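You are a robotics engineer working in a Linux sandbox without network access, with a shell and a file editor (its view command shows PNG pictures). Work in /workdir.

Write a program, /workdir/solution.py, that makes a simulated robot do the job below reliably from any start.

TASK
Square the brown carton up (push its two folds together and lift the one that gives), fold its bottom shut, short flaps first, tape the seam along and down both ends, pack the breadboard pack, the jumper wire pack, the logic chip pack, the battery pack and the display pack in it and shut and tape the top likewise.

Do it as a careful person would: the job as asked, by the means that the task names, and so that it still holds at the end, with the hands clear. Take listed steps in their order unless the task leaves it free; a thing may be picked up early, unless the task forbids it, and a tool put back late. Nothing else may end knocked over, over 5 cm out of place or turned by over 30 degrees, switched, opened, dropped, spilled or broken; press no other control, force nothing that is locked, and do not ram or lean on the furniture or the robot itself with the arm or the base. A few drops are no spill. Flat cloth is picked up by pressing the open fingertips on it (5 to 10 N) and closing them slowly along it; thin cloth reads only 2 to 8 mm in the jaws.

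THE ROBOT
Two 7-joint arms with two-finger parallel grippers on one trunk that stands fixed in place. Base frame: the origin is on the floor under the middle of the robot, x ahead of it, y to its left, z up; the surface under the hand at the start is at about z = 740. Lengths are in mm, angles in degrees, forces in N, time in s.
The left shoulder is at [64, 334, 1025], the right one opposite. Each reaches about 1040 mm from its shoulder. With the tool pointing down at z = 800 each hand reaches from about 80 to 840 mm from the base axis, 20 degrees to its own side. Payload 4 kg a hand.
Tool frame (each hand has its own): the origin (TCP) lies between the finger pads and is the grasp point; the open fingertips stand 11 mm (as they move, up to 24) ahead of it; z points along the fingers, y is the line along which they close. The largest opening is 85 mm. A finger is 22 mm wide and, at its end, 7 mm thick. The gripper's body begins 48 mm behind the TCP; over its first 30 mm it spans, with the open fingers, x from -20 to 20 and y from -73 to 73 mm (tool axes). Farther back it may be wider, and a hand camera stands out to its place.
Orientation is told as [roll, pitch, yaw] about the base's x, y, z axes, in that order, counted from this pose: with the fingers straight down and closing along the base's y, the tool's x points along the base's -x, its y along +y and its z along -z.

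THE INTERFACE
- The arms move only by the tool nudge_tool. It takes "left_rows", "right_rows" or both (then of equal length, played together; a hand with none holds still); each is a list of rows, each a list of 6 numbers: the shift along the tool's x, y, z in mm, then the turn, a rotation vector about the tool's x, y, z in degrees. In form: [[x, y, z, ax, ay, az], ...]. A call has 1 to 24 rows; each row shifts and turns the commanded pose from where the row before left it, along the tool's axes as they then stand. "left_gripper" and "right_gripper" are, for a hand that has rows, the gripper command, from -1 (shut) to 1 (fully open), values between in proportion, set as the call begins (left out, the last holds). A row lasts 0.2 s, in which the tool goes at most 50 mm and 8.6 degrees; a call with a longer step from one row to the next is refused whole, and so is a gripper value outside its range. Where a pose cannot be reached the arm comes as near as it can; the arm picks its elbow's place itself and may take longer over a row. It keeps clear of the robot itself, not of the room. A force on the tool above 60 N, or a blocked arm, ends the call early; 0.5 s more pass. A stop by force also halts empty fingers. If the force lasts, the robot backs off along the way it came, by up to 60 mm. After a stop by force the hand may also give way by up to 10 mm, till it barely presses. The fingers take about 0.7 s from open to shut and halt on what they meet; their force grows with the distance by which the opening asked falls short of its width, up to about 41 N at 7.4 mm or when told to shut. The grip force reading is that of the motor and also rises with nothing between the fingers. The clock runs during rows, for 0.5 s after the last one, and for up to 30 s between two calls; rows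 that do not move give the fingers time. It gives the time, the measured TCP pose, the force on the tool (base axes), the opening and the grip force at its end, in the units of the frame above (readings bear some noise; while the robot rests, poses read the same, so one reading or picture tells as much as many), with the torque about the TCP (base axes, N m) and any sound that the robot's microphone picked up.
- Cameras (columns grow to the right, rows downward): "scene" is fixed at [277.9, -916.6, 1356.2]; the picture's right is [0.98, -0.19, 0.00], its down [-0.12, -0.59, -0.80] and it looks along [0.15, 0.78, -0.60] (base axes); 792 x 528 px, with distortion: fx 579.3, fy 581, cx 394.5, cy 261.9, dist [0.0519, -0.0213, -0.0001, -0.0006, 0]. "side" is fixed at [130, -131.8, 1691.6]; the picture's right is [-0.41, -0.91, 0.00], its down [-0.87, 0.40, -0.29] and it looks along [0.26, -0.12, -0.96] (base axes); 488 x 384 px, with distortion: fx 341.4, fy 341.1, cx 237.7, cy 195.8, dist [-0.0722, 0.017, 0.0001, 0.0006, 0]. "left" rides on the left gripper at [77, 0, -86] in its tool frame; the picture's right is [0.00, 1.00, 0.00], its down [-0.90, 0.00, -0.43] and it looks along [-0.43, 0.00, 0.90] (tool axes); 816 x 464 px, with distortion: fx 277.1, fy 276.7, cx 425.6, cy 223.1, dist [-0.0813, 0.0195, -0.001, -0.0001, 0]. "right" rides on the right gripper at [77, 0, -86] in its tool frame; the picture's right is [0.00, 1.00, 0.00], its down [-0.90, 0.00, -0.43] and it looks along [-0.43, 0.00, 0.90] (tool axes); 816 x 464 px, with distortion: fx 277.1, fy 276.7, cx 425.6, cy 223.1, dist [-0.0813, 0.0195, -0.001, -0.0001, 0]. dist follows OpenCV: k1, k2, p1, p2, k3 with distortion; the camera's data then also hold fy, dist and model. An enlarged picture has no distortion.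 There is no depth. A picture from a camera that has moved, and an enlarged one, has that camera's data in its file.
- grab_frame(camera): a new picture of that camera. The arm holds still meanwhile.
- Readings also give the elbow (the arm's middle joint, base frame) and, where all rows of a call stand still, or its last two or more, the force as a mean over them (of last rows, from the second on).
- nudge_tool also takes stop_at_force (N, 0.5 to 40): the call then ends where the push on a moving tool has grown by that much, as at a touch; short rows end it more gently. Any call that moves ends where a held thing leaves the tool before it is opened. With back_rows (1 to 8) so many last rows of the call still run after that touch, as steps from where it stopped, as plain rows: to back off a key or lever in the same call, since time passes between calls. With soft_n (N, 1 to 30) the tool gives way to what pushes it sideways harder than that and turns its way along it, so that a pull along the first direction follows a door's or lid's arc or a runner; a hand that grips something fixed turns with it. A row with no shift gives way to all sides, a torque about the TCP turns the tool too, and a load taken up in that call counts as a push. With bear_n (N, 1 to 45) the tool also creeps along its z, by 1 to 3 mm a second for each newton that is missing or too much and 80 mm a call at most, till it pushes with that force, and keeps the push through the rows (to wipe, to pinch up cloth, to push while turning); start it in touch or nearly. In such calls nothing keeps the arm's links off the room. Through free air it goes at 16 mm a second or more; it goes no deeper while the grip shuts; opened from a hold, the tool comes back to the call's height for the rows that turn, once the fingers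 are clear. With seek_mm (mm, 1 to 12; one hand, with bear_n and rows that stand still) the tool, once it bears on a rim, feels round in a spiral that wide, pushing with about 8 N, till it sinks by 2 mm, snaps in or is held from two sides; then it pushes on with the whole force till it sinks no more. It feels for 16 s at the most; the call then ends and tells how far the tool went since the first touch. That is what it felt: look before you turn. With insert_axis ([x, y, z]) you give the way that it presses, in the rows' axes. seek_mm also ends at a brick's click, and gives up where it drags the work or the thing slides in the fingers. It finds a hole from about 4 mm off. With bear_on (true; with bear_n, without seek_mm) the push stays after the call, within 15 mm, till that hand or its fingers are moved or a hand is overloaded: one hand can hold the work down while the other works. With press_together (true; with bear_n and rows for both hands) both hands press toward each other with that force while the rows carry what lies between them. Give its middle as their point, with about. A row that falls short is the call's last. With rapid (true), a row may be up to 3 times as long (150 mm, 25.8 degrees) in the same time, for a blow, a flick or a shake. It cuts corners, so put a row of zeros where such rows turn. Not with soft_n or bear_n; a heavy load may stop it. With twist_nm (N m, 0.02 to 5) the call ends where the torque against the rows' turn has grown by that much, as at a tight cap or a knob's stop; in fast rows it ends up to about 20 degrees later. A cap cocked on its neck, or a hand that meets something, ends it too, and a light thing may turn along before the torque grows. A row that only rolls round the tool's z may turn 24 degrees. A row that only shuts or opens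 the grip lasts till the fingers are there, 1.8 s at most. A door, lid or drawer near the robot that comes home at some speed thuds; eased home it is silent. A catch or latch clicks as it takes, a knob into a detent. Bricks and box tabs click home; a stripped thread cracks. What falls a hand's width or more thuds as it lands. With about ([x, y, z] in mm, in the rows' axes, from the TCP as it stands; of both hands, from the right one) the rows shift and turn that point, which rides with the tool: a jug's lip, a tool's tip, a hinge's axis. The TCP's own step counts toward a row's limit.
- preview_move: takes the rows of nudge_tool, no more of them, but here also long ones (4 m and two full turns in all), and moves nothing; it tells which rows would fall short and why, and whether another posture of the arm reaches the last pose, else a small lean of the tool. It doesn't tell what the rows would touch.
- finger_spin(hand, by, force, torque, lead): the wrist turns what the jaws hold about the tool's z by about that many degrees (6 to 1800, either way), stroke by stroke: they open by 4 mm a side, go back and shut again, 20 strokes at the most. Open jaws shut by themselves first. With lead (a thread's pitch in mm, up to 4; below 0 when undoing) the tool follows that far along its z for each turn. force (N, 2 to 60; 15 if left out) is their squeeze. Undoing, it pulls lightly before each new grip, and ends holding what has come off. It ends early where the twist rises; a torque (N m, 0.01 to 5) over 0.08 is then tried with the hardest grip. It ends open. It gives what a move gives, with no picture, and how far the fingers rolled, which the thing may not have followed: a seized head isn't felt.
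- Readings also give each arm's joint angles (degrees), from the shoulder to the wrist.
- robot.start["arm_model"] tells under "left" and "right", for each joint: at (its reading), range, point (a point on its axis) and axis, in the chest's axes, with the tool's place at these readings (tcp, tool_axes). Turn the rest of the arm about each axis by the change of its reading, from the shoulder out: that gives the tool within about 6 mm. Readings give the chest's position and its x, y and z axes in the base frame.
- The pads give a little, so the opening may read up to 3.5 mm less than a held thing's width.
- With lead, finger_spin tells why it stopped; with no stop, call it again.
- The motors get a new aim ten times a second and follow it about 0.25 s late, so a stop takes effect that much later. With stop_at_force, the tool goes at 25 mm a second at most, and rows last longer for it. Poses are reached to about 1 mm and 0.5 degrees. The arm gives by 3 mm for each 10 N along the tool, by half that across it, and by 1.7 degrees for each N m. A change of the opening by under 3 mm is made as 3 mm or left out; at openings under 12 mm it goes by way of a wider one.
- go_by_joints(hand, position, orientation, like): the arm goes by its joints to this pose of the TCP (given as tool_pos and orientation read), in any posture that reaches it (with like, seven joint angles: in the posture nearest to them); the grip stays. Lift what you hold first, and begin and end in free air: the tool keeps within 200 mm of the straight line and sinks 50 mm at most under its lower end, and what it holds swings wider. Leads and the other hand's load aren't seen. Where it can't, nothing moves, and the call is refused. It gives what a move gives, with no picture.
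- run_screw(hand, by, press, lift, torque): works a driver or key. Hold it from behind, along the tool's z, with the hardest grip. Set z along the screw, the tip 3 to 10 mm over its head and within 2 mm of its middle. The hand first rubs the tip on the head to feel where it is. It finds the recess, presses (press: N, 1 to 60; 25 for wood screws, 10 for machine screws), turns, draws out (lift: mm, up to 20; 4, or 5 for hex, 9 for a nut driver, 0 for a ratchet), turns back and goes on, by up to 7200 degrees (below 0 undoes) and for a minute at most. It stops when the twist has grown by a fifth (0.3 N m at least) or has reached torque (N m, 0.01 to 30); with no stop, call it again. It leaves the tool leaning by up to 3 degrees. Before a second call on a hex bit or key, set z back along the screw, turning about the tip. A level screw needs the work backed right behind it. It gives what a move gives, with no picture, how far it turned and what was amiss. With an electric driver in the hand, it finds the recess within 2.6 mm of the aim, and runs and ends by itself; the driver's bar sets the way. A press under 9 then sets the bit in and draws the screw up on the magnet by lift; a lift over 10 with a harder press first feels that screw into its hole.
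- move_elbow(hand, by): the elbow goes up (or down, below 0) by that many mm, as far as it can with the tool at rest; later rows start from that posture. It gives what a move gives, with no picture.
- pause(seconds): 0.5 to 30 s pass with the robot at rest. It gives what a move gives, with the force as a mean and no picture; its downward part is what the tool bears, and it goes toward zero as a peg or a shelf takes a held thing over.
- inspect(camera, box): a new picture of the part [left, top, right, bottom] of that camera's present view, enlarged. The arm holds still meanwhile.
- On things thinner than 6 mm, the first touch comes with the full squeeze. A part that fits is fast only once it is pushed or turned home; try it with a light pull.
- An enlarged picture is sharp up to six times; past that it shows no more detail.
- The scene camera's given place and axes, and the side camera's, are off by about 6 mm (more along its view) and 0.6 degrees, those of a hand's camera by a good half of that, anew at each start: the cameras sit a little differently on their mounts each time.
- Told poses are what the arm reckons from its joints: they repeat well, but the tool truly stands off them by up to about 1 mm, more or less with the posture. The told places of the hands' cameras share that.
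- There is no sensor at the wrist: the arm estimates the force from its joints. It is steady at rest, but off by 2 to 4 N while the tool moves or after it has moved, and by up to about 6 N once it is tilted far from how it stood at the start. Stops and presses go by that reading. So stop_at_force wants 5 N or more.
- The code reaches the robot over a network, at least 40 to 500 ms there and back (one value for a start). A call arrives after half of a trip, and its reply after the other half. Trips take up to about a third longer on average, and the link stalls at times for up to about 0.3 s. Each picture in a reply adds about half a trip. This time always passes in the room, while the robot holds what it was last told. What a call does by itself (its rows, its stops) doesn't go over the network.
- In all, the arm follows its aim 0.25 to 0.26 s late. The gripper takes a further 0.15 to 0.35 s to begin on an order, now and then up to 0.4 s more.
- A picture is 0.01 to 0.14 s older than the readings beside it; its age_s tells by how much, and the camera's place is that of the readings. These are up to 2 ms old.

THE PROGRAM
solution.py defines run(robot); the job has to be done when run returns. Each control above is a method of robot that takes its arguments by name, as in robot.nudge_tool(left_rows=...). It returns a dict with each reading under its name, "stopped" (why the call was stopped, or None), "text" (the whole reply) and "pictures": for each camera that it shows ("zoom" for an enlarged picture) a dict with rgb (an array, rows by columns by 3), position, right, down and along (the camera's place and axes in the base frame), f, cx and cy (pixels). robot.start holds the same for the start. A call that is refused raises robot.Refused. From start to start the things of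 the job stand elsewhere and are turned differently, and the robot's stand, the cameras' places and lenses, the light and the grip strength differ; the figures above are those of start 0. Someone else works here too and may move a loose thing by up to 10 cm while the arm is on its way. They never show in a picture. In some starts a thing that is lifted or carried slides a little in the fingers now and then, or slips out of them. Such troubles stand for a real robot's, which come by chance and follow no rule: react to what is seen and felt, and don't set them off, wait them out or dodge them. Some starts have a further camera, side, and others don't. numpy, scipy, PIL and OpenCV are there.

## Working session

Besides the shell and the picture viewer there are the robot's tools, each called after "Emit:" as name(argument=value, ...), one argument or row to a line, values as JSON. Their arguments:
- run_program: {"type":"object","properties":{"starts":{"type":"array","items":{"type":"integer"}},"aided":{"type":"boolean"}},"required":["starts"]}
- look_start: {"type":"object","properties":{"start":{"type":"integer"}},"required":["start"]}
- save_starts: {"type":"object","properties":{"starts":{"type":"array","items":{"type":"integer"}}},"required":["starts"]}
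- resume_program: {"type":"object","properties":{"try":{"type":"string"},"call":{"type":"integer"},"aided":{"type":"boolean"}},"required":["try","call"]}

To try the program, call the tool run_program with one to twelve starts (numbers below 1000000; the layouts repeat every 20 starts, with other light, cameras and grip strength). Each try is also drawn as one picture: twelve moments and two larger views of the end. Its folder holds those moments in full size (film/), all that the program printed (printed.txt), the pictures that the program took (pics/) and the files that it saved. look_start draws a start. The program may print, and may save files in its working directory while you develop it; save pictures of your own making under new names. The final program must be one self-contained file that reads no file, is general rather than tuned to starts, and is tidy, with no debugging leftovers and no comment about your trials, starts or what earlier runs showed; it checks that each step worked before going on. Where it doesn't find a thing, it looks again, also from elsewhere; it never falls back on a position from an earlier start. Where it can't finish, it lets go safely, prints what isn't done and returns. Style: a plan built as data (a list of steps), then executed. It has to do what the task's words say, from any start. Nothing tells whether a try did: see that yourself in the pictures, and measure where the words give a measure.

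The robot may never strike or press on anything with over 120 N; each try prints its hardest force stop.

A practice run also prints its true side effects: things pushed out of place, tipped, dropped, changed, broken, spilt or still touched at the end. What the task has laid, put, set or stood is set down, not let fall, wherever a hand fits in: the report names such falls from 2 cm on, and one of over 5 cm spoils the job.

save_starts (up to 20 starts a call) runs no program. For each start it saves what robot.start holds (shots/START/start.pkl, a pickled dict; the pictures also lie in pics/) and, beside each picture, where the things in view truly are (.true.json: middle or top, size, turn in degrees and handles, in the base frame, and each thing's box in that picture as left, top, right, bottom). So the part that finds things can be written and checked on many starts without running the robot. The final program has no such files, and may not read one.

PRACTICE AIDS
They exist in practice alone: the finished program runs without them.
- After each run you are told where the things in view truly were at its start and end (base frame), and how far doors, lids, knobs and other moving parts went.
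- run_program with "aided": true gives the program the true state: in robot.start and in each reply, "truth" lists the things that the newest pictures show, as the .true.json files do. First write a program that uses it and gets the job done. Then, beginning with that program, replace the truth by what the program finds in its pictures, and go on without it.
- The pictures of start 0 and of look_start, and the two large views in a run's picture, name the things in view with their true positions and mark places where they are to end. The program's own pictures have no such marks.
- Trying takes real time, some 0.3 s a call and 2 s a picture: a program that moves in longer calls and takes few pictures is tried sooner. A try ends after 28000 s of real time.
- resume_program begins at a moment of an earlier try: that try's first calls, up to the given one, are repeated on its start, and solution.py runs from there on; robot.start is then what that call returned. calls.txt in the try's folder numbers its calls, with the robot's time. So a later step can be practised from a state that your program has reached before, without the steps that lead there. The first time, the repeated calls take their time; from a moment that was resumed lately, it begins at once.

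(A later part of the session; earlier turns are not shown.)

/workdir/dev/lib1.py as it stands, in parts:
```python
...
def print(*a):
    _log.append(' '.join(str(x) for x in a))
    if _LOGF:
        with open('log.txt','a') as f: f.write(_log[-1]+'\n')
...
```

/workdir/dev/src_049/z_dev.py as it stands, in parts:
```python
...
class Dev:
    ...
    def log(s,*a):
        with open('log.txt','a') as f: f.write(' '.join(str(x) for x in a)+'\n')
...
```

```bash
cd /workdir && cat src/c_real.py src/e_run.py src/z_dev.py && cat src/c_eyes.py
```

```text
class Eyes:
    """Takes pictures and finds the things in them."""

    def __init__(self, arms):
        self.arms = arms
        self.fitted = {hand: [] for hand in HANDS}      # each fit of a hand camera's place, and how well it fitted
        self.mounts = {}
        for hand in HANDS:
            if arms.now['t'] > 1: continue  #dev
            self.calibrate(hand, arms.now['pictures'][hand])
        self.scene = None       # the fixed camera's view when the carton was last measured
        self.looked = None      # and the time of it

    def calibrate(self, hand, picture):
        """Improve the camera's place on the hand by a picture of the open fingers."""
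        self.fitted[hand].append(find_mount(picture, self.arms.pose(hand)))
        poses, shares = zip(*self.fitted[hand])
        place = np.average([pose[:3, 3] for pose in poses], 0, np.power(shares, 8) + 1e-9)
        self.mounts[hand] = T(place, poses[-1][:3, :3])

    def view(self, hand):
        picture = self.arms.picture(hand)
        if self.arms.opening(hand) > OPEN - 1 and len(self.fitted[hand]) < 5:
            self.calibrate(hand, picture)
        view = View(picture, self.arms.pose(hand) @ self.mounts[hand])
        view.hide_fingers(self.arms.pose(hand), self.arms.opening(hand))
        return view

    def survey(self):
        """The table's front and right edges, the tray, the flat carton and the gun; None for what isn't found."""
        left, right = self.view('left'), self.view('right')
        front, side = table_edges([left, right])
        carton, share, _ = carton_in(left, lying_carton(T([450, -195, TABLE]), FLAT), 250, range(-48, 49, 6))
        dev.seen('survey', (front, side, share, [m[1] for h in HANDS for m in self.fitted[h]]))  #dev
        return front, side, front and tray_in(left, front), carton if share > 0.5 else None, gun_on_table(right)

    def carton(self, hand, guesses):
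        """The carton by the model that fits best, or None. The first model has the benefit of the doubt."""
        view = self.view(hand)
        fits = [carton_in(view, guess) for guess in guesses]
        best = int(np.argmax([share + 3 * cover + 0.12 * (number == 0) for number, (_, share, cover) in enumerate(fits)]))
        found, share, cover = fits[best]
        dev.seen('carton', (guesses, fits, best))  #dev
        if share < 0.45 or cover < 0.7:
            return None
        self.scene = View(self.arms.picture('scene'))
        self.looked = self.arms.now['t']
        return found

    def just_looked(self):
        return self.looked == self.arms.now['t']

    def carton_has_moved(self, carton):
        """Whether the fixed camera now sees the mat where it saw the carton."""
        view = View(self.arms.picture('scene'))
        bared = (silhouette(view, carton.corners(), 1) > 0) & card_mask(self.scene) & open_mat(view)
        if self.arms.holding['left']:
            bared &= silhouette(view, box(self.arms.pose('left'), np.full(3, 110)), 1) == 0
        count = cv2.morphologyEx(bared.astype(np.uint8), cv2.MORPH_OPEN, np.ones((2, 2), np.uint8)).sum()
        dev.seen('moved', count)  #dev
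        return count > 150

    def tape(self, top, end):
        share = tape_share(self.view('left'), top, end)
        dev.seen('tape', (top, end, share))  #dev
        return share > (0.75 if end else 0.93)

    def gun(self, near):
        found = gun_on_table(self.view('right'))
        dev.seen('gun', found)  #dev
        return found if found is not None and norm(found[:3, 3] - near[:3, 3]) < 350 else None

    def grip(self, grip):
        """How the right hand holds the gun by now; as before, if the picture doesn't tell."""
        found = gun_in_hand(self.view('right'), self.arms.pose('right'), grip)
        dev.seen('grip', (grip, found))  #dev
        return grip if found is None else found

    def pack(self, name, near, reach, tray=None):
        """A pack near a point: at that height, or, with the tray given, in the tray or on the mat beside it."""
        view, pack = self.view('left'), PACKS[name]
        found = pack_in(view, pack, near if tray is None else np.r_[near[:2], TRAY_FLOOR + pack.size[2] / 2], reach)
        if found is not None and tray is not None and distance_to(tray, TRAY, found[:3, 3]) > 0:
            found = pack_in(view, pack, np.r_[found[:2, 3], TABLE + pack.size[2] / 2], 20)
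        dev.seen('pack', (name, near, found))  #dev
        return found

    def pack_in_hand(self, name, held):
        """The pose of a pack in the left tool's frame, which was this when it was taken."""
        tool = self.arms.pose('left')
        found = pack_in_hand(self.view('left'), PACKS[name], tool @ held)
        dev.seen('pack', (name, (tool @ held)[:3, 3], found))  #dev
        return inv(tool) @ found




def carry_out(job, what, method, *arguments):
    """Do one step. After a trouble the hands draw back and the step begins anew. Tells whether it got done."""
    for attempt in range(TRIES):
        try:
            method(job, *arguments)
            return True
        except Trouble as trouble:
            print('Could not %s: %s.' % (what, trouble))
            dev.trouble(trouble)  #dev
            job.retreat()
    return False


def run(robot):
    job, steps = Job(robot), plan()
    dev.begin(job)  #dev
    for number, step in enumerate(steps):
        if not dev.step(number, step[0]): continue  #dev
        if not carry_out(job, *step):
            job.let_go()
            print('Not done: %s.' % '; '.join(rest[0] for rest in steps[number:]))
            return
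    dev.log('DONE t%.0f calls %d pics %d' % (job.arms.now['t'], dev.n, dev.pics))  #dev
    print('The carton is packed, and taped at the bottom and at the top.')
import pickle, copy, traceback
np.set_printoptions(precision=1, suppress=True, linewidth=170)
def f1(v): return '('+','.join('%.1f'%x for x in v)+')'
class Dev:
    dry=False
    def __init__(s): s.n=0; s.truth={}; s.fresh=set(); s.static={}; s.kept=[]; s.end='bottom'; s.zooms=True; s.lastq={}; s.first=0; s.last=99; s.k=0; s.pics=0
    def log(s,*a):
        with open('log.txt','a') as f: f.write(' '.join(str(x) for x in a)+'\n')
    def eat(s,r):
        s.fresh=set()
        for t in r.get('truth',[]) or []: s.truth[t['name']]=t; s.fresh.add(t['name'])
    def called(s,arms,name,r):
        s.n+=1; s.eat(r)
        if name=='grab_frame':
            s.pics+=1; s.lastpic=list(r['pictures'])[0]
            if s.lastpic!='scene': s.handnow={k:v for k,v in r.items() if k not in('pictures','truth','arm_model','text')}; s.handtruth={n:s.truth[n] for n in s.fresh}; s.handpic=(s.n,s.lastpic)
        if name in('nudge_tool','go_by_joints') and not s.dry:
            for h in HANDS:
                q=np.array(r[h+'_joint angles']); print(s.n,h[0],*q.round().astype(int),file=open('joints.txt','a')); m=min((np.array([175,126,175,145,175,117,175])-abs(q)).min(),q[3]-2)
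                if (m<4 or q[5]<0) and norm(q-s.lastq.get(h,0))>40: s.log('  J#%d'%s.n,h,q.round().astype(int)); s.lastq[h]=q
        for l in r['text'].split('\n'):
            k=l.split(':')[0]
            if l and not any(k.endswith(x) for x in ('tool_pos','orientation','wrist_force','moment','opening','gripper_force','joint angles','elbow','chest position','chest axes','mean force','stops so far',"tool's z of")) and k!='t' and name in('nudge_tool','go_by_joints','pause'):
                s.log('  TXT#%d'%s.n,l[:200].replace("the force on the tool changed by as much as was asked; the commanded pose now lies on the row's line, as far along as the tool got",'touch'))
    def cs(s):
        o=[]
        for n in sorted(s.fresh):
            t=s.truth[n]
            if n=='brown carton': o.append('C(%d,%d,%d)y%d t%d'%(*t['centre'],t['yaw'],t['tilt']))
            elif n.startswith('brown carton') and 'now' in t:
                k=''.join(w[0] for w in n.split()[2:])
                if k in('bw','rw') or (k=='lw' and abs(t['now']-90)<1.5): continue
                if abs(t['now'])>=1.5 and abs(t['now']-90)>=1: o.append(k+'=%d'%round(t['now']))
        return ' '.join(o)
    def note(s,tag,*extra):
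        if s.dry: return
        a=s.job.arms; R=s.job.carton.frame[:3,:3].T if s.job.carton is not None and s.job.carton.frame[2,2]>.9 else np.eye(3)
        o='%s #%d t%.0f'%(tag,s.n,a.now['t'])
        for h in HANDS: o+=' |%s d%s F%s w%.0f'%(h[0],f1(R@a.give(h)),'('+','.join('%.0f'%x for x in R@a.force(h))+')',a.opening(h))
        if a.holding['right']: o+=' M%.2f'%(R@a.now['right_moment'])[0]+' R'+f1(at(inv(s.job.carton.top())@a.pose('right')@inv(s.job.grip),ROLLER_AT))
        s.log(o,'|',s.cs(),*extra)
    def zoom(s,top,size=480,c='scene'):
        if s.dry or not s.zooms: return
        a=s.job.arms; pic=s.job.eyes.scene; z=norm(top[:3,3]-pic.pose[:3,3]); u,v=pic.pixels(top[:3,3])[0]; w=size/z*pic.lens[0,0]/2
        W,H=pic.size; hh=w*H/W
        u=np.clip(u,min(w,W/2),max(W-w,W/2)); v=np.clip(v,min(hh,H/2),max(H-hh,H/2))
        a.call('inspect',camera=c,box=[int(max(0,u-w)),int(max(0,v-hh)),int(min(W,u+w)),int(min(H,v+hh))])
    def seen(s,kind,x):
        T_=s.handtruth; o=''
        if kind=='carton':
            guesses,fits,best=x; c=fits[best][0]; x=([tuple(g) for g in guesses],[(tuple(f[0]),*f[1:]) for f in fits],best)
            o='%d of %s'%(best,' '.join('%.2f/%.2f'%f[1:] for f in fits))+' at %s yaw %.1f moved %s skew %.1f flaps %s'%(f1(c.frame[:2,3]),heading(c.frame[:3,1])-90 if abs(c.frame[2,1])<.5 else heading(c.frame[:3,0]),f1((c.frame-guesses[0].frame)[:2,3]),c.skew,c.flaps.round())
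            W=[T_.get(n) for n in('brown carton','brown carton back wall','brown carton left wall','brown carton right wall')]
            for a,b in (W[:2],W[2:]):
                if a and b: o+=' err %s'%f1(c.frame[:3,3]-np.add(a['centre'],b['centre'])/2); break
        elif kind=='gun':
            t=T_.get('red tape gun'); o='None' if x is None else f1(x[:2,3])+' %.0f'%heading(x[:3,0])+(' err %s %.1f'%(f1(x[:2,3]-t['centre'][:2]),heading(x[:3,0])-t['yaw']) if t else '')
        elif kind=='grip': o='None' if x[1] is None else f1(at(gun_grip(32)@inv(x[1]),ROLLER_AT)-ROLLER_AT)+' lean %.1f'%norm(lean_and_facing(x[1])[0])
        elif kind=='pack':
            t=T_.get(x[0]); f=x[2]; o=x[0][:5]+(' None' if f is None else ' %s off %s'%(f1(f[:3,3]),f1(f[:3,3]-x[1]))+(' err %s %.1f'%(f1(f[:3,3]-t['centre']),wrap(heading(f[:3,0])-t['yaw']-90,180)) if t else ''))+' %s'%np.round(dev_rim[1:],2).tolist()
        elif kind=='tape': o='%d %.2f %s'%(x[1],x[2],np.round(dev_rim[1],2).tolist())
        elif kind=='moved':
            if x<40: return
            o=x
        else: o=np.round(np.hstack([np.nan if v is None else v for v in x]),2).tolist()
        s.log('  %s #%d'%(kind,s.n),o)
        s.kept.append(dict(kind=kind,x=x,pic=s.handpic,now=s.handnow,truth=T_,mounts=dict(s.job.eyes.mounts),k=s.k)); pickle.dump(s.kept,open('seen.pkl','wb'))
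    def save(s,k):
        j=s.job; d={a:b for a,b in j.__dict__.items() if a not in('arms','eyes','carton')}
        st=dict(job=d,carton=j.carton and tuple(j.carton),holding=j.arms.holding,end=s.end,n=s.n,k=k,eyes={a:b for a,b in j.eyes.__dict__.items() if a in('mounts','fitted')})
        pickle.dump(st,open('state_%d.pkl'%k,'wb'))
    def load(s,blob):
        import base64,zlib; st=pickle.loads(zlib.decompress(base64.b64decode(blob))); j=s.job; j.__dict__.update(st['job']); j.arms.holding=st['holding']; s.end=st['end']; s.n=st['n']; j.eyes.__dict__.update(st['eyes'])
        if st['carton']: j.carton=Carton(*st['carton'])
        j.eyes.scene=View(j.arms.picture('scene')); s.first=st['k']
    def begin(s,job):
        s.job=job; s.dry=type(job.arms.robot).__name__=='Dry'; s.eat(job.arms.now); setup(job)
    def step(s,k,what):
        if s.first<=k<=s.last:
            s.k=k
            if not s.dry: s.save(k)
            s.log('== %d %s (after call %d, t%.0f)'%(k,what,s.n,s.job.arms.now['t'])); return True
    def trouble(s,e):
        s.log('TROUBLE',e,[f.name+':%d'%f.lineno for f in traceback.extract_tb(e.__traceback__)][1:]); s.note('trouble',s.job.arms.now['left_joint angles'],s.job.arms.now['right_joint angles'])
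        if s.dry: raise SystemExit
        s.job.arms.picture('scene')
dev=Dev()
def setup(job): pass


def colours(image):
    """Hue, saturation and value."""
    return np.moveaxis(cv2.cvtColor(image / 255, cv2.COLOR_RGB2HSV), 2, 0)


def tinted(image, hues, least):
    hue, saturation, value = colours(image)
    return ((hue - hues[0]) % 360 < hues[1] - hues[0]) & (saturation > least) & (value > 0.07)


def mat_mask(image):
    return tinted(image, (95, 175), 0.15)


def open_mat(view):
    """The wide stretches of the mat in a picture, without small things of its colour."""
    mat = cv2.morphologyEx(mat_mask(view.smooth).astype(np.uint8), cv2.MORPH_OPEN, np.ones((2, 2), np.uint8))
    labels = cv2.connectedComponents(mat)[1]
    return (mat > 0) & (np.bincount(labels.ravel()) > 1500)[labels]


def card_mask(view):
    red, green, blue = np.moveaxis(view.smooth, 2, 0)
    return (red > 1.14 * green) & (red > 1.55 * blue) & (red > 15)


def red_patches(view):
    """The outlines of the red patches in a picture, the largest first."""
    mask = tinted(view.smooth, (-20, 17), 0.25) & (view.smooth[..., 0] > 30) & (view.clear > 0)
    mask = cv2.morphologyEx(mask.astype(np.uint8), cv2.MORPH_OPEN, np.ones((3, 3), np.uint8))
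    patches = cv2.findContours(mask, cv2.RETR_EXTERNAL, cv2.CHAIN_APPROX_NONE)[0]
    return sorted((p[:, 0].astype(float) for p in patches if cv2.contourArea(p) > 60), key=len, reverse=True)


def dark_ring(view, patch):
    """The middle of the dark line round a patch."""
    rim = patch[view.inside(patch, 7)][::2]
    out = rim - patch.mean(0)
    out /= norm(out, axis=1, keepdims=True)
    steps = np.arange(-4, 5.01, 0.25)
    darkest = view.sample(view.smooth[..., 0], rim[:, None] + out[:, None] * steps[:, None]).argmin(1)
    return (rim + out * steps[darkest, None])[(darkest > 2) & (darkest < len(steps) - 3)]


def off_hub(view, ring, gun):
    """How far the ring's pixels lie from the hub's rim, with the gun at this pose."""
    into = inv(gun @ T(HUB_AT))
    rays, eye = view.rays(ring) @ into[:3, :3].T, at(into, view.pose[:3, 3])
    return norm(eye[:2] - rays[:, :2] * eye[2] / rays[:, 2:], axis=1) - HUB


def gun_on_table(view):
    """The pose of the gun as it lies, from its red hub and handle."""
    level = TABLE + GUN_SIZE[2] / 2
    patches = red_patches(view)[:8]
    for patch in patches:
        middle = view.on_level(patch, level + HUB_AT[2])[:, :2]
        if not 1.6 * HUB < np.ptp(middle, axis=0).max() < 2.4 * HUB:
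            continue
        ring = dark_ring(view, patch)
        if len(ring) < 15:
            continue
        fit = least_squares(lambda xy: off_hub(view, ring, T(np.r_[xy - HUB_AT[:2], level])), middle.mean(0),
                            loss='soft_l1', f_scale=0.5)
        if np.percentile(abs(fit.fun), 70) > 1.8:
            continue
        for other in patches:
            centre, size, _ = cv2.minAreaRect(view.on_level(other, level)[:, :2].astype(np.float32))
            ahead = fit.x - centre
            if other is not patch and 60 < max(size) < 160 and min(size) < 50 and 85 < norm(ahead) < 160:
                axes = Rz(heading(ahead) - np.degrees(np.arcsin((HUB_AT[1] - HANDLE_AT[1]) / norm(ahead))))
                return T(np.r_[fit.x - (axes @ HUB_AT)[:2], level], axes)
    return None


def gun_in_hand(view, tool, grip):
    """The tool's pose in the gun's frame, from the hub as the holding hand's camera sees it."""
    def slid(numbers):
        return T(numbers[:3]) @ nodded(HANDLE_AT, numbers[3]) @ T(HANDLE_AT, Rx(numbers[4])) @ T(-HANDLE_AT)

    steady, patches = np.array([0.01, 0.05, 0.02, 0.01, 0.05]), red_patches(view)[:3]
    for droop in (0, 20, 40, 60):
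        gun = tool @ inv(grip) @ nodded(HANDLE_AT, droop)
        expected = view.pixels(at(gun, HUB_AT))[0]
        for patch in patches:
            ring = dark_ring(view, patch) if norm(patch.mean(0) - expected) < 110 and np.ptp(patch[:, 0]) > 75 else []
            if len(ring) > 50:
                fit = least_squares(lambda numbers: np.r_[off_hub(view, ring, gun @ slid(numbers)), numbers * steady],
                                    np.zeros(5), loss='soft_l1', f_scale=0.2)
                if np.percentile(abs(fit.fun), 70) < 0.4 and (abs(fit.x) < [25, 6, 25, 18, 12]).all():
                    return inv(gun @ slid(fit.x * [1, 1, 1, 1, 0])) @ tool
    return None


def along_edges(corners, count):
    """Points on the edges of four-cornered faces, and the edges' directions there."""
    ways = np.roll(corners, -1, 1) - corners
    shares = (np.arange(count)[:, None] + 0.5) / count
    return corners[:, :, None] + ways[:, :, None] * shares, np.repeat(ways[:, :, None], count, 2)


def silhouette(view, corners, scale):
    """A picture, at this scale, of where these faces are seen."""
    image = np.zeros((view.size[::-1] * scale).astype(int), np.uint8)
    rims = np.linspace(corners, np.roll(corners, -1, 1), 4, endpoint=False, axis=2)
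    for rim in view.pixels(rims).reshape(len(corners), -1, 2):
        cv2.fillPoly(image, [np.round(((np.clip(rim, -999, 1999) + 0.5) * scale - 0.5) * 16).astype(np.int32)], 1, shift=4)
    return image


def place_roughly(view, mask, corners_at, height, yaws, reach):
    """The shift and the turn at which a model covers most of a mask and least of what lies round it."""
    scale, numbers = 0.25, np.zeros(3)
    small = cv2.resize(((mask - 0.4) * view.clear).astype(np.float32), None, fx=scale, fy=scale, interpolation=cv2.INTER_AREA)
    for reach, turns in ((reach, yaws), (30, (-6, -3, 0, 3, 6)), (10, (-2, 0, 2))):
        middle = np.r_[corners_at(numbers)[..., :2].mean((0, 1)), height]
        pixel = view.pixels(middle)[0]
        pad = int(reach * scale * view.lens[0, 0] / norm(middle - view.pose[:3, 3])) + 1
        wide, tried = np.pad(small, pad), []
        for turn in turns:
            inner = silhouette(view, corners_at(numbers + [0, 0, turn]), scale)
            shape = 2. * inner - cv2.dilate(inner, np.ones((7, 7), np.uint8))
            _, score, _, where = cv2.minMaxLoc(cv2.matchTemplate(wide, shape.astype(np.float32), cv2.TM_CCORR))
            tried.append((score - 0.2 * abs(numbers[2] + turn), turn, where))
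        _, turn, where = max(tried)
        numbers += np.r_[(view.on_level(pixel + (np.array(where) - pad) / scale, height)[0] - middle)[:2], turn]
    return numbers


def fit_silhouette(view, image, corners_at, start, spread, reaches, least):
    """Fit a model's numbers so that its silhouette lies on the image's falling edges."""
    numbers = np.array(start, float)
    for reach in reaches:
        corners = corners_at(numbers)
        points, ways = (part.reshape(-1, 3) for part in along_edges(corners, 20))
        rays, pixels = points - view.pose[:3, 3], view.pixels(points)
        out = np.cross(ways, rays)
        out *= (norm(rays, axis=1) / np.maximum(norm(out, axis=1), 1e-9) / view.lens[0, 0])[:, None]
        covered = silhouette(view, corners, 2)
        left, right = (view.sample(covered, 2 * np.array([view.pixels(points + side * k * out) for k in (1, 2.5)]) + 0.5)
                       for side in (1, -1))
        rim = np.flatnonzero((abs(left.sum(0, int) - right.sum(0, int)) == 2) & view.inside(pixels))
        rim = rim[np.unique(pixels[rim] // 4, axis=0, return_index=True)[1]]
        if len(rim) < 20:
            return numbers, 0.
        beyond = (out * np.where(left[0], -1, 1)[:, None])[rim]

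        def outline(trial):
            found = along_edges(corners_at(trial), 20)[0].reshape(-1, 3)[rim]
            return found, found + beyond

        numbers, share = fit_outline(view, image, outline, numbers, (reach,), least, spread, start)
    dev_rim[0] = outline(numbers)[0]  #dev
    return numbers, share


def carton_in(view, guess, reach=130, yaws=range(-30, 31, 6)):
    """The carton as the picture shows it, the share of its outline that fits, and how well it covers the card."""
    mask = card_mask(view)
    red, green, blue = np.moveaxis(view.smooth, 2, 0)
    warmth = 2 * red - green - blue
    rough = place_roughly(view, mask, lambda numbers: guess.varied(np.r_[numbers, np.zeros(5)]).corners(),
                          (guess.highest() + guess.frame[2, 3]) / 2, yaws, reach)
    skew = 10 if guess.frame[2, 0] > 0.9 and guess.skew > -80 else 0.7 if guess.frame[2, 2] > 0.9 else 0.05
    spread = np.r_[30, 30, 10, skew, np.where(abs(guess.flaps - 45) < 38, 2, 0.1)]
    least = 0.1 * np.median(warmth[mask]) if mask.any() else 5
    fits = [fit_silhouette(view, warmth, lambda numbers: guess.varied(numbers).corners(), start, spread, (10, 6, 4, 3), least)
            for start in (np.r_[rough, np.zeros(5)], np.zeros(8))]
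    numbers, share = max(fits, key=lambda fit: fit[1])
    found = guess.varied(numbers)
    inner = silhouette(view, found.corners(), 1)
    near = (cv2.dilate(inner, np.ones((31, 31), np.uint8)) & view.clear) > 0
    return found, share, (mask & near & (inner > 0)).sum() / max(((mask | (inner > 0)) & near).sum(), 1)


def table_edges(views):
    """The x of the mat's front edge and the y of its right edge."""
    fronts, rights = [], []
    for view in views:
        image, seen, places = view.from_above([500, -450, TABLE], 500, 4)
        mat = cv2.morphologyEx((mat_mask(image) & seen).astype(np.uint8), cv2.MORPH_OPEN, np.ones((3, 3), np.uint8)) > 0
        for edges, axis in ((fronts, 0), (rights, 1)):
            for cells, lit, where in zip(*(np.moveaxis(part, axis, 1) for part in (mat, seen, places))):
                first = cells.argmax()
                if cells.sum() > 15 and first > 5 and lit[first - 5]:
                    edges.append(where[first, axis])
    return [np.percentile(edges, 20) if len(edges) > 10 else None for edges in (fronts, rights)]


def tray_in(view, front):
    """The pose of the black tray."""
    image, seen, places = view.from_above([front + 250, 60, TABLE + 8], 330, 2)
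    hue, saturation, value = colours(image)
    mat = np.median(value[mat_mask(image) & seen]) if (mat_mask(image) & seen).any() else 0.5
    dark = seen & (places[..., 0] > front - 8) & (value < 0.75 * mat) & ~tinted(image, (90, 250), 0.17) & (saturation < 0.45)
    dark = cv2.morphologyEx(dark.astype(np.uint8), cv2.MORPH_OPEN, np.ones((2, 2), np.uint8))
    for patch in cv2.findContours(dark, cv2.RETR_EXTERNAL, cv2.CHAIN_APPROX_SIMPLE)[0]:
        centre, size, turn = cv2.minAreaRect(places[patch[:, 0, 1], patch[:, 0, 0], :2].astype(np.float32))
        if (abs(np.sort(size)[::-1] - TRAY[:2]) < 30).all():
            return T([*centre, TABLE + TRAY[2] / 2], Rz(turn + 90 * (size[1] > size[0])))
    return None


def fit_pack(view, pack, pose_at, start, spread, reaches):
    """Fit the edges of a pack's top and of the white label on it."""
    length, width, height = pack.size
    faces = np.array([box(T(), pack.size)[-1], box(T([LABEL_AT, 0, 0]), (LABEL, width - 7, height))[-1, ::-1]])
    points, ways = (part.reshape(-1, 3) for part in along_edges(faces, 14))
    beyond = points + 0.3 * np.cross(ways, UP) / norm(ways, axis=1, keepdims=True)
    numbers, share = fit_outline(view, np.ptp(view.smooth, axis=2), lambda trial: at(pose_at(trial), [points, beyond]),
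                                 start, reaches, 4, spread)
    dev_rim[0], dev_rim[2:] = at(pose_at(numbers), points), [share]  #dev
    return share, numbers


def pack_in(view, pack, near, reach):
    """The pose of a pack that lies level near a point."""
    length, width, height = pack.size
    image, seen, places = view.from_above(near + UP * height / 2, reach + 60, 2)
    _, saturation, value = colours(image)
    signal = seen * (tinted(image, pack.hues, 0.36).astype(np.float32) - ((saturation < 0.3) & (value > 0.45)))
    cells, tried = np.moveaxis(np.mgrid[-60:61:2, -60:61:2], 0, 2), []
    for yaw in range(0, 360, 6):
        x, y = np.moveaxis(cells @ Rz(yaw)[:2, :2], 2, 0)
        inside = (abs(x) < length / 2) & (abs(y) < width / 2)
        label = (abs(x - LABEL_AT) < LABEL / 2) & (abs(y) < width / 2 - 3)
        barcode = (abs(x + length / 2 - 9) < 4) & (abs(y) < width / 2 - 8)
        ring = (abs(x) < length / 2 + 7) & (abs(y) < width / 2 + 7) & ~inside
        pattern = sum(weight * part / part.sum() for weight, part in (
            (0.7, inside & ~label & ~barcode), (-0.4, label), (-0.1, barcode), (-0.3, ring)))
        score = cv2.matchTemplate(signal, pattern.astype(np.float32), cv2.TM_CCORR)
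        tried.append((score.max(), yaw, np.unravel_index(score.argmax(), score.shape)))
    score, yaw, (row, column) = max(tried)
    dev_rim[1:] = [score]  #dev

    def lying(numbers):
        return T([*numbers[:2], near[2]], Rz(numbers[2]))

    grain = view.lens[0, 0] / norm(near - view.pose[:3, 3])
    share, numbers = fit_pack(view, pack, lying, [*places[row + 30, column + 30, :2], yaw], 10, (int(2 + 3 * grain), 4, 3))
    return lying(numbers) if min(score, share) > 0.45 else None


def pack_in_hand(view, pack, pose):
    """The pose of a held pack, which may have slid and pivoted between the fingers."""
    def slid(numbers):
        return pose @ T(numbers[:3], Ry(numbers[3]))

    fits = [fit_pack(view, pack, slid, [x, 0, z, 0], [10, 1, 3, 3], (10, 6, 3)) for x in (0, -6, 6, -12, 12) for z in (0, -7)]
    share, numbers = max(fits, key=lambda fit: fit[0] * (abs(fit[1]) < [20, 5, 15, 25]).all() - 0.003 * norm(fit[1]))
    dev_rim[2:] = [share]  #dev
    return slid(numbers) if share > 0.6 and norm(numbers) < 30 else pose


def tape_share(view, top, end):
    """How much of the seam (end 0), or of the first stretch down an end (1 or -1), differs from the bare card beside it."""
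    if end:
        line_of_tape = np.linspace([0, end * (LENGTH + CARD), -10], [0, end * (LENGTH + CARD), -36], 10)
    else:
        line_of_tape = np.linspace([0, -98, 0], [0, 98, 0], 50)

    def strip(offsets):
        points = at(top, line_of_tape[:, None] + np.outer(offsets, [1, 0, 0]))
        return np.median(colours(view.sample(view.smooth, view.pixels(points).reshape(len(points), -1, 2)))[1:], 2)

    bare = strip([-56, -50, -44, 44, 50, 56])
    differs = [abs(np.log((strip(side * np.array([6, 9, 12])) + 0.02) / (bare + 0.02))).sum(0) for side in (-1, 1)]
    dev_rim[1:] = [np.percentile(differs, [5, 25, 50, 75])]  #dev
    return (np.min(differs, 0) > 0.12).mean()


dev_rim = [0]  #dev
```

```bash
cd /workdir && ls runs | tail -12; grep -v hardest runs/051_start18/log.txt | awk '/== 16/,0' | cut -c1-210 | head -70
```

```text
049_start7
050_start3
051_start12
051_start13
051_start16
051_start17
051_start18
051_start23
051_start24
051_start27
051_start30
051_start5
== 16 tape the top (after call 354, t632)
  gun #356 (416.1,-609.9) -1 err (1.1,1.1) -0.6
  gun #358 (415.6,-610.3) -0 err (0.6,0.7) -0.3
  J#360 right [-93  51 -41 128 -24  -4  91]
gun #363 t647 |l d(0.3,0.3,-0.0) F(-0,1,-0) w85 |r d(-0.3,0.9,1.2) F(-1,-1,-6) w24 M-0.37 R(442.9,-143.5,133.1) | C(330,-174,787)y40 t90 btf=51 ftf=50 ltf=87 rtf=87
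  grip #365 None
  carton #367 0 of 0.88/0.92 at (380.5,-230.7) yaw -49.6 moved (0.2,-0.0) skew 0.3 flaps [51. 51. 88. 88.] err (0.5,1.8,0.8)
straddle #371 t656 |l d(2.0,-0.8,10.0) F(-1,2,13) w86 |r d(-0.1,-0.2,-0.3) F(0,-1,-5) w24 M-0.09 R(469.0,-113.8,133.3) | C(330,-174,787)y40 t90 btf=89
  grip #374 None
free #375 t662 |l d(1.5,-0.1,9.8) F(-1,2,14) w86 |r d(1.2,0.9,-1.1) F(1,1,-3) w22 M-0.31 R(2.4,129.7,-46.1) | C(330,-174,787)y40 t90
wall #376 t663 |l d(1.5,-0.1,9.7) F(-1,2,14) w86 |r d(1.9,2.2,-1.2) F(-1,6,-3) w22 M0.39 R(2.8,115.8,-47.0) | C(330,-174,787)y40 t90
up #377 t665 |l d(1.5,-0.1,9.7) F(-1,2,14) w86 |r d(1.5,2.3,-0.8) F(0,4,-6) w22 M0.31 R(2.8,115.2,-9.5) | C(330,-174,787)y40 t90
corner #378 t668 |l d(1.4,-0.0,9.7) F(-1,2,14) w86 |r d(1.8,3.3,2.5) F(0,8,3) w23 M0.46 R(1.0,100.1,8.6) | C(330,-174,787)y40 t90
half #379 t670 |l d(1.4,-0.1,9.7) F(-1,2,14) w86 |r d(-0.1,1.2,-0.8) F(-1,2,-1) w23 M-0.46 R(0.0,38.1,5.2) | C(330,-174,787)y40 t90
  grip #383 None
anchor #383 t678 |l d(-1.0,-4.3,10.2) F(-4,-3,17) w87 |r d(0.7,1.6,0.0) F(1,4,2) w23 M-0.11 R(1.2,40.5,5.9) | C(371,-192,787)y18 t90 btf=51 ftf=52 ltf=87 rtf=87
  TXT#384 stopped in row 9 (right hand): the held thing left the tool; the commanded pose is now the measured one
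TROUBLE the right hand lost what it held ['tape_seam:1574', 'roll:1537', 'move:263', 'check_holds:284']
trouble #384 t680 |l d(0.0,0.0,0.0) F(-2,2,1) w86 |r d(0.0,0.0,0.0) F(0,3,1) w0 | C(373,-195,787)y17 t90 btf=51 ftf=67 ltf=88 rtf=88 [37.8, 48.3, -43.8, 119.9, 128.5, 46.6, -128.4] [-15.6, 30.4, 5.9, 99.4, -35.
  gun #390 None
  gun #392 None
  gun #394 None
  gun #397 None
TROUBLE the tape gun was not found ['tape_seam:1523', 'take_gun:1455', 'look_at_gun:1064']
trouble #397 t694 |l d(1.4,-1.4,0.5) F(1,1,1) w85 |r d(0.7,-0.1,-0.4) F(-1,1,-1) w50 | C(373,-195,787)y17 t90 btf=51 ftf=52 ltf=87 rtf=87 [33.2, 23.9, -47.3, 113.7, 87.0, 31.6, -93.6] [-50.6, 20.9, 0.2, 96.2, -
  gun #403 None
  gun #405 None
  gun #407 None
  gun #410 None
TROUBLE the tape gun was not found ['tape_seam:1523', 'take_gun:1455', 'look_at_gun:1064']
trouble #410 t704 |l d(-0.1,-0.1,0.0) F(-1,1,1) w85 |r d(1.0,-0.1,0.6) F(-1,-1,-1) w50 | C(373,-195,787)y17 t90 btf=51 ftf=52 ltf=87 rtf=87 [33.3, 23.9, -47.3, 113.7, 87.0, 31.6, -93.6] [-49.4, 20.8, 1.3, 95.9,
  gun #416 None
  gun #418 None
  gun #420 None
  gun #423 None
TROUBLE the tape gun was not found ['tape_seam:1523', 'take_gun:1455', 'look_at_gun:1064']
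trouble #423 t715 |l d(0.1,0.1,0.0) F(-0,0,-0) w85 |r d(1.2,0.1,-0.8) F(0,0,-0) w50 | C(373,-195,787)y17 t90 btf=51 ftf=52 ltf=87 rtf=87 [33.3, 23.9, -47.2, 113.7, 87.0, 31.6, -93.6] [-48.8, 20.9, 2.0, 96.0, -1
  gun #428 None
  gun #430 None
  gun #432 None
  gun #435 None
```

```bash
cd /workdir && grep -E "^(35[6-9]|36[0-5]) r" runs/051_start18/joints.txt; grep -E "^ *(35[6-9]|36[0-5])\b" runs/051_start18/calls.txt | cut -c1-200; echo; for d in runs/051_start*; do echo $d $(grep -E "grip #" $d/log.txt | sed 's/.*lean //; s/.*None/None/' | tr '\n' ' '); done; for d in runs/049_start*; do echo $d $(grep -E "grip #" $d/log.txt | sed 's/.*lean //; s/.*None/None/' | tr '\n' ' '); done
```

```text
357 r -93 39 -41 126 -27 7 89
359 r -93 44 -42 127 -26 2 90
360 r -93 51 -41 128 -24 -4 91
361 r -93 51 -41 127 -24 -4 91
362 r -93 44 -41 127 -25 2 89
363 r -96 17 -40 116 -27 36 79
364 r -58 15 0 114 -43 41 89
356 637.0 s grab_frame
357 638.5 s nudge_tool
358 638.5 s grab_frame
359 639.7 s nudge_tool
360 641.7 s nudge_tool
361 644.0 s nudge_tool
362 645.3 s nudge_tool
363 647.0 s nudge_tool
364 649.7 s go_by_joints
365 649.8 s grab_frame

runs/051_start12 35.8 32.3 32.9 32.3 32.7 34.9 35.2 35.0 35.7 33.1
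runs/051_start13 32.2 32.7 32.9 32.4 32.6 32.1 32.5 32.2 32.5 31.8
runs/051_start16 16.9 32.2 32.4 32.0 32.2 16.3
runs/051_start17 24.3 33.8 36.7 36.1 36.7 33.6 35.6 35.3 36.1 35.3
runs/051_start18 33.1 33.4 33.5 33.1 37.3 None None None
runs/051_start23 31.7 31.7 31.3 31.1 32.0 32.2 31.9 31.9 32.0 32.3 32.4 32.5 32.5 32.6
runs/051_start24 36.6 33.7 33.7 33.4 32.9 36.2 36.2 35.7 37.1 34.4
runs/051_start27 31.8 31.3 31.5 30.9 30.6 31.6 31.7 31.7 31.9 32.0 32.2 32.4 31.7
runs/051_start30 29.2 33.1 33.6 33.9 33.1 39.0 41.2 40.8 41.3 32.8 32.8 32.9 32.3 33.3 28.8
runs/051_start5 34.4 40.1 40.3 40.0 40.6 33.7 33.8 33.9 35.0 35.1 34.7 35.8 35.7 35.5 36.0 34.0
runs/049_start1 32.1 32.1 32.1 32.7 32.8 32.2 32.5 32.2 32.2 32.1 32.7 31.7 31.8 31.8 35.4
runs/049_start11 32.6 32.0 32.2 32.0 32.3 32.4 32.4 32.6 32.0 32.6 32.6 33.2 33.3 33.6 34.0 31.7
runs/049_start14 33.2 33.3 32.8 34.6 35.2 34.2 35.6 33.2 33.2 33.1 34.3 34.8 34.5 36.3
runs/049_start15 35.4 33.7 34.4 34.0 34.8 35.1 35.0 35.3 37.3 37.7 37.7 38.1 38.5 38.4 39.0 37.0
runs/049_start19 37.5 36.4 36.7 35.8 38.9 39.6 38.8 40.6 38.9 39.4 39.1 40.1 37.2
runs/049_start2 24.0 32.4 33.5 33.1 35.7 35.9 35.2 38.0 32.0 37.7 37.7 38.2 38.4 37.9 42.2 28.4
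runs/049_start3 33.7 34.2 33.8 36.9 37.7 36.8 38.6 39.5 38.8 40.9 33.5 33.8 33.5 35.6 36.2 36.0 39.1
runs/049_start5 37.9 41.7
runs/049_start6 32.0 32.1 32.1 32.4 36.3 36.3 36.3 32.0 32.1 32.1 32.3 32.3 32.5 32.5
runs/049_start7 32.3 32.7 35.6 34.9 32.2 34.4 34.2 34.7 37.7 37.4 37.7 31.7
```

```bash
cd /workdir && cat dev/v_calls.py | head -30; ./py dev/v_calls.py 051_start18 358,365,374,383
```

```text
"""v_calls RUN n,n,... [width]"""
from v_moved import *
d='/workdir/runs/'+sys.argv[1]; F=files(d); sel=[min(F,key=lambda m:abs(m-int(n))) for n in sys.argv[2].split(',')]; W=int(sys.argv[3]) if len(sys.argv)>3 else 560
ims=[cv2.resize(cv2.imread(F[n]),(W,W*6//10)) for n in sel]
for im,n in zip(ims,sel): cv2.putText(im,str(n),(5,20),0,.7,(0,255,255),2)
if len(ims)%2 and len(ims)>1: ims.append(0*ims[0])
cv2.imwrite('/workdir/view/a.png',np.vstack([np.hstack(ims[i:i+2]) for i in range(0,len(ims),2)]))
```

View /workdir/view/a.png

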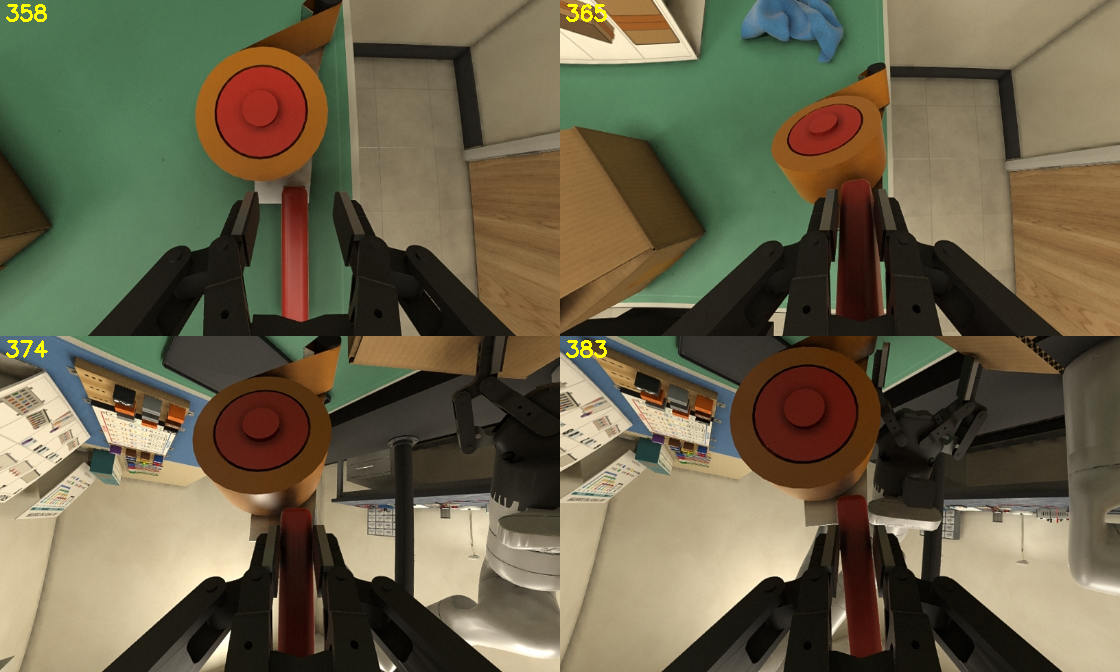

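```bash
cd /workdir && sed -n '/^def gun_in_hand/,/^def along/p' dev/src_049/c_eyes.py; python3 - <<'E'
import glob,re
for d in sorted(glob.glob('runs/051_*')+glob.glob('runs/049_*')):
    L=open(d+'/log.txt').read().split('\n'); o=[]; cur=None
    for l in L:
        t=l.split(' ')[0]
        if t=='free': cur=[]
        if cur is not None and 'heard' in l and 'rip' in l: cur.append(1)
        if t=='half' and cur is not None: o.append(len(cur)); cur=None
    print(d[5:],o,end=' | ')
E
echo; grep -h -E "^(straight|a30|a100) " runs/051_start13/log.txt runs/051_start12/log.txt runs/051_start5/log.txt | cut -c1-170; grep -h "heard" runs/051_start12/log.txt | head -3;  grep -h leant runs/05*/log.txt runs/049*/log.txt | cut -c1-220
```

```text
def gun_in_hand(view, tool, grip):
    """The tool's pose in the gun's frame, from the hub as the holding hand's camera sees it."""
    def slid(numbers):
        return T(HANDLE_AT + numbers[:3], Ry(numbers[3]) @ Rx(numbers[4])) @ T(-HANDLE_AT)

    gun, steady = tool @ inv(grip), np.array([0.01, 0.05, 0.02, 0.01, 0.05])
    expected = view.pixels(at(gun, HUB_AT))[0]
    for patch in red_patches(view)[:3]:
        if norm(patch.mean(0) - expected) < 110 and np.ptp(patch[:, 0]) > 110:
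            ring = dark_ring(view, patch)
            if len(ring) > 50:
                fit = least_squares(lambda numbers: np.r_[off_hub(view, ring, gun @ slid(numbers)), numbers * steady],
                                    np.zeros(5), loss='soft_l1', f_scale=0.2)
                if np.percentile(abs(fit.fun), 70) < 0.4 and (abs(fit.x) < [25, 6, 25, 18, 8]).all():
                    return inv(slid(fit.x * [1, 1, 1, 1, 0])) @ grip
    return None


def along_edges(corners, count):
049_start1 [4, 4, 4, 4] | 049_start11 [4, 4, 4, 4] | 049_start14 [4, 4, 4, 4] | 049_start15 [4, 4, 4, 4] | 049_start19 [4, 4, 4] | 049_start2 [4, 4, 4, 4] | 049_start3 [4, 4, 4, 4, 4] | 049_start5 [] | 049_start6 [4, 4, 4, 4] | 049_start7 [4, 4, 4] | 051_start12 [4, 4] | 051_start13 [4, 4] | 051_start16 [4] | 051_start17 [4, 4] | 051_start18 [4, 0] | 051_start23 [4, 4, 4, 4] | 051_start24 [4, 4] | 051_start27 [4, 4, 4] | 051_start30 [4, 4, 4] | 051_start5 [4, 3, 4, 4] | 
straight #34 t76 |l d(0.4,2.9,0.2) F(1,6,-0) w44 |r d(1.7,-3.1,0.1) F(-0,-5,3) w44 | C(475,-188,742)y-86 t0 lw=2
a30 #35 t81 |l d(1.0,7.8,0.0) F(1,11,2) w44 |r d(1.4,-5.4,0.7) F(0,-10,-0) w44 | C(476,-191,762)y-86 t11 lw=2
straight #74 t147 |l d(1.5,3.1,0.6) F(-1,6,-0) w44 |r d(1.6,-3.2,1.1) F(1,-5,2) w44 | C(481,-208,742)y-82 t0 lw=20
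a30 #75 t150 |l d(1.4,1.9,0.4) F(-2,4,1) w44 |r d(1.3,-0.8,0.6) F(0,-4,3) w44 | C(482,-214,742)y-82 t0 lw=31
a100 #76 t153 |l d(1.4,0.9,1.5) F(2,6,-2) w44 |r d(1.0,-1.6,2.9) F(-1,-4,6) w44 | C(490,-282,749)y-82 t4 lw=104
straight #37 t71 |l d(1.4,4.0,-0.9) F(0,7,-1) w44 |r d(0.1,-3.6,1.1) F(-2,-5,1) w44 | C(429,-270,742)y-98 t0 lw=2
a30 #38 t75 |l d(2.1,7.5,-1.2) F(1,11,1) w44 |r d(0.3,-5.2,1.4) F(-2,-7,1) w44 | C(428,-275,753)y-98 t6 lw=14
a100 #39 t79 |l d(0.5,2.1,0.0) F(-0,5,1) w44 |r d(-0.1,-2.0,3.5) F(-2,-3,7) w44 | C(416,-343,748)y-99 t3 lw=103
straight #34 t60 |l d(-0.9,3.3,-0.7) F(-2,4,-0) w44 |r d(1.0,-3.1,1.2) F(4,-5,1) w44 | C(457,-217,742)y-68 t0 lw=2
a30 #35 t64 |l d(-1.4,6.0,-0.9) F(-4,8,1) w44 |r d(1.2,-5.8,3.1) F(4,-6,1) w44 | C(459,-223,755)y-68 t7 lw=12
a100 #36 t68 |l d(0.1,0.9,0.9) F(-1,3,-2) w44 |r d(0.3,-2.9,4.7) F(-1,-5,7) w44 | C(483,-285,748)y-68 t4 lw=102
  TXT#128 heard: rip
  TXT#129 heard: rip
  TXT#130 heard: rip
  TXT#161 the right upper arm leant on something, up to 37 N
  TXT#202 the right upper arm leant on something, up to 18 N
  TXT#203 the right upper arm leant on something, up to 39 N
  TXT#171 the left forearm leant on something, up to 5 N
  TXT#52 the left forearm leant on something, up to 4 N
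  TXT#71 the left wrist leant on something, up to 5 N
  TXT#415 the right upper arm leant on something, up to 30 N
  TXT#416 the right upper arm leant on something, up to 8 N
```

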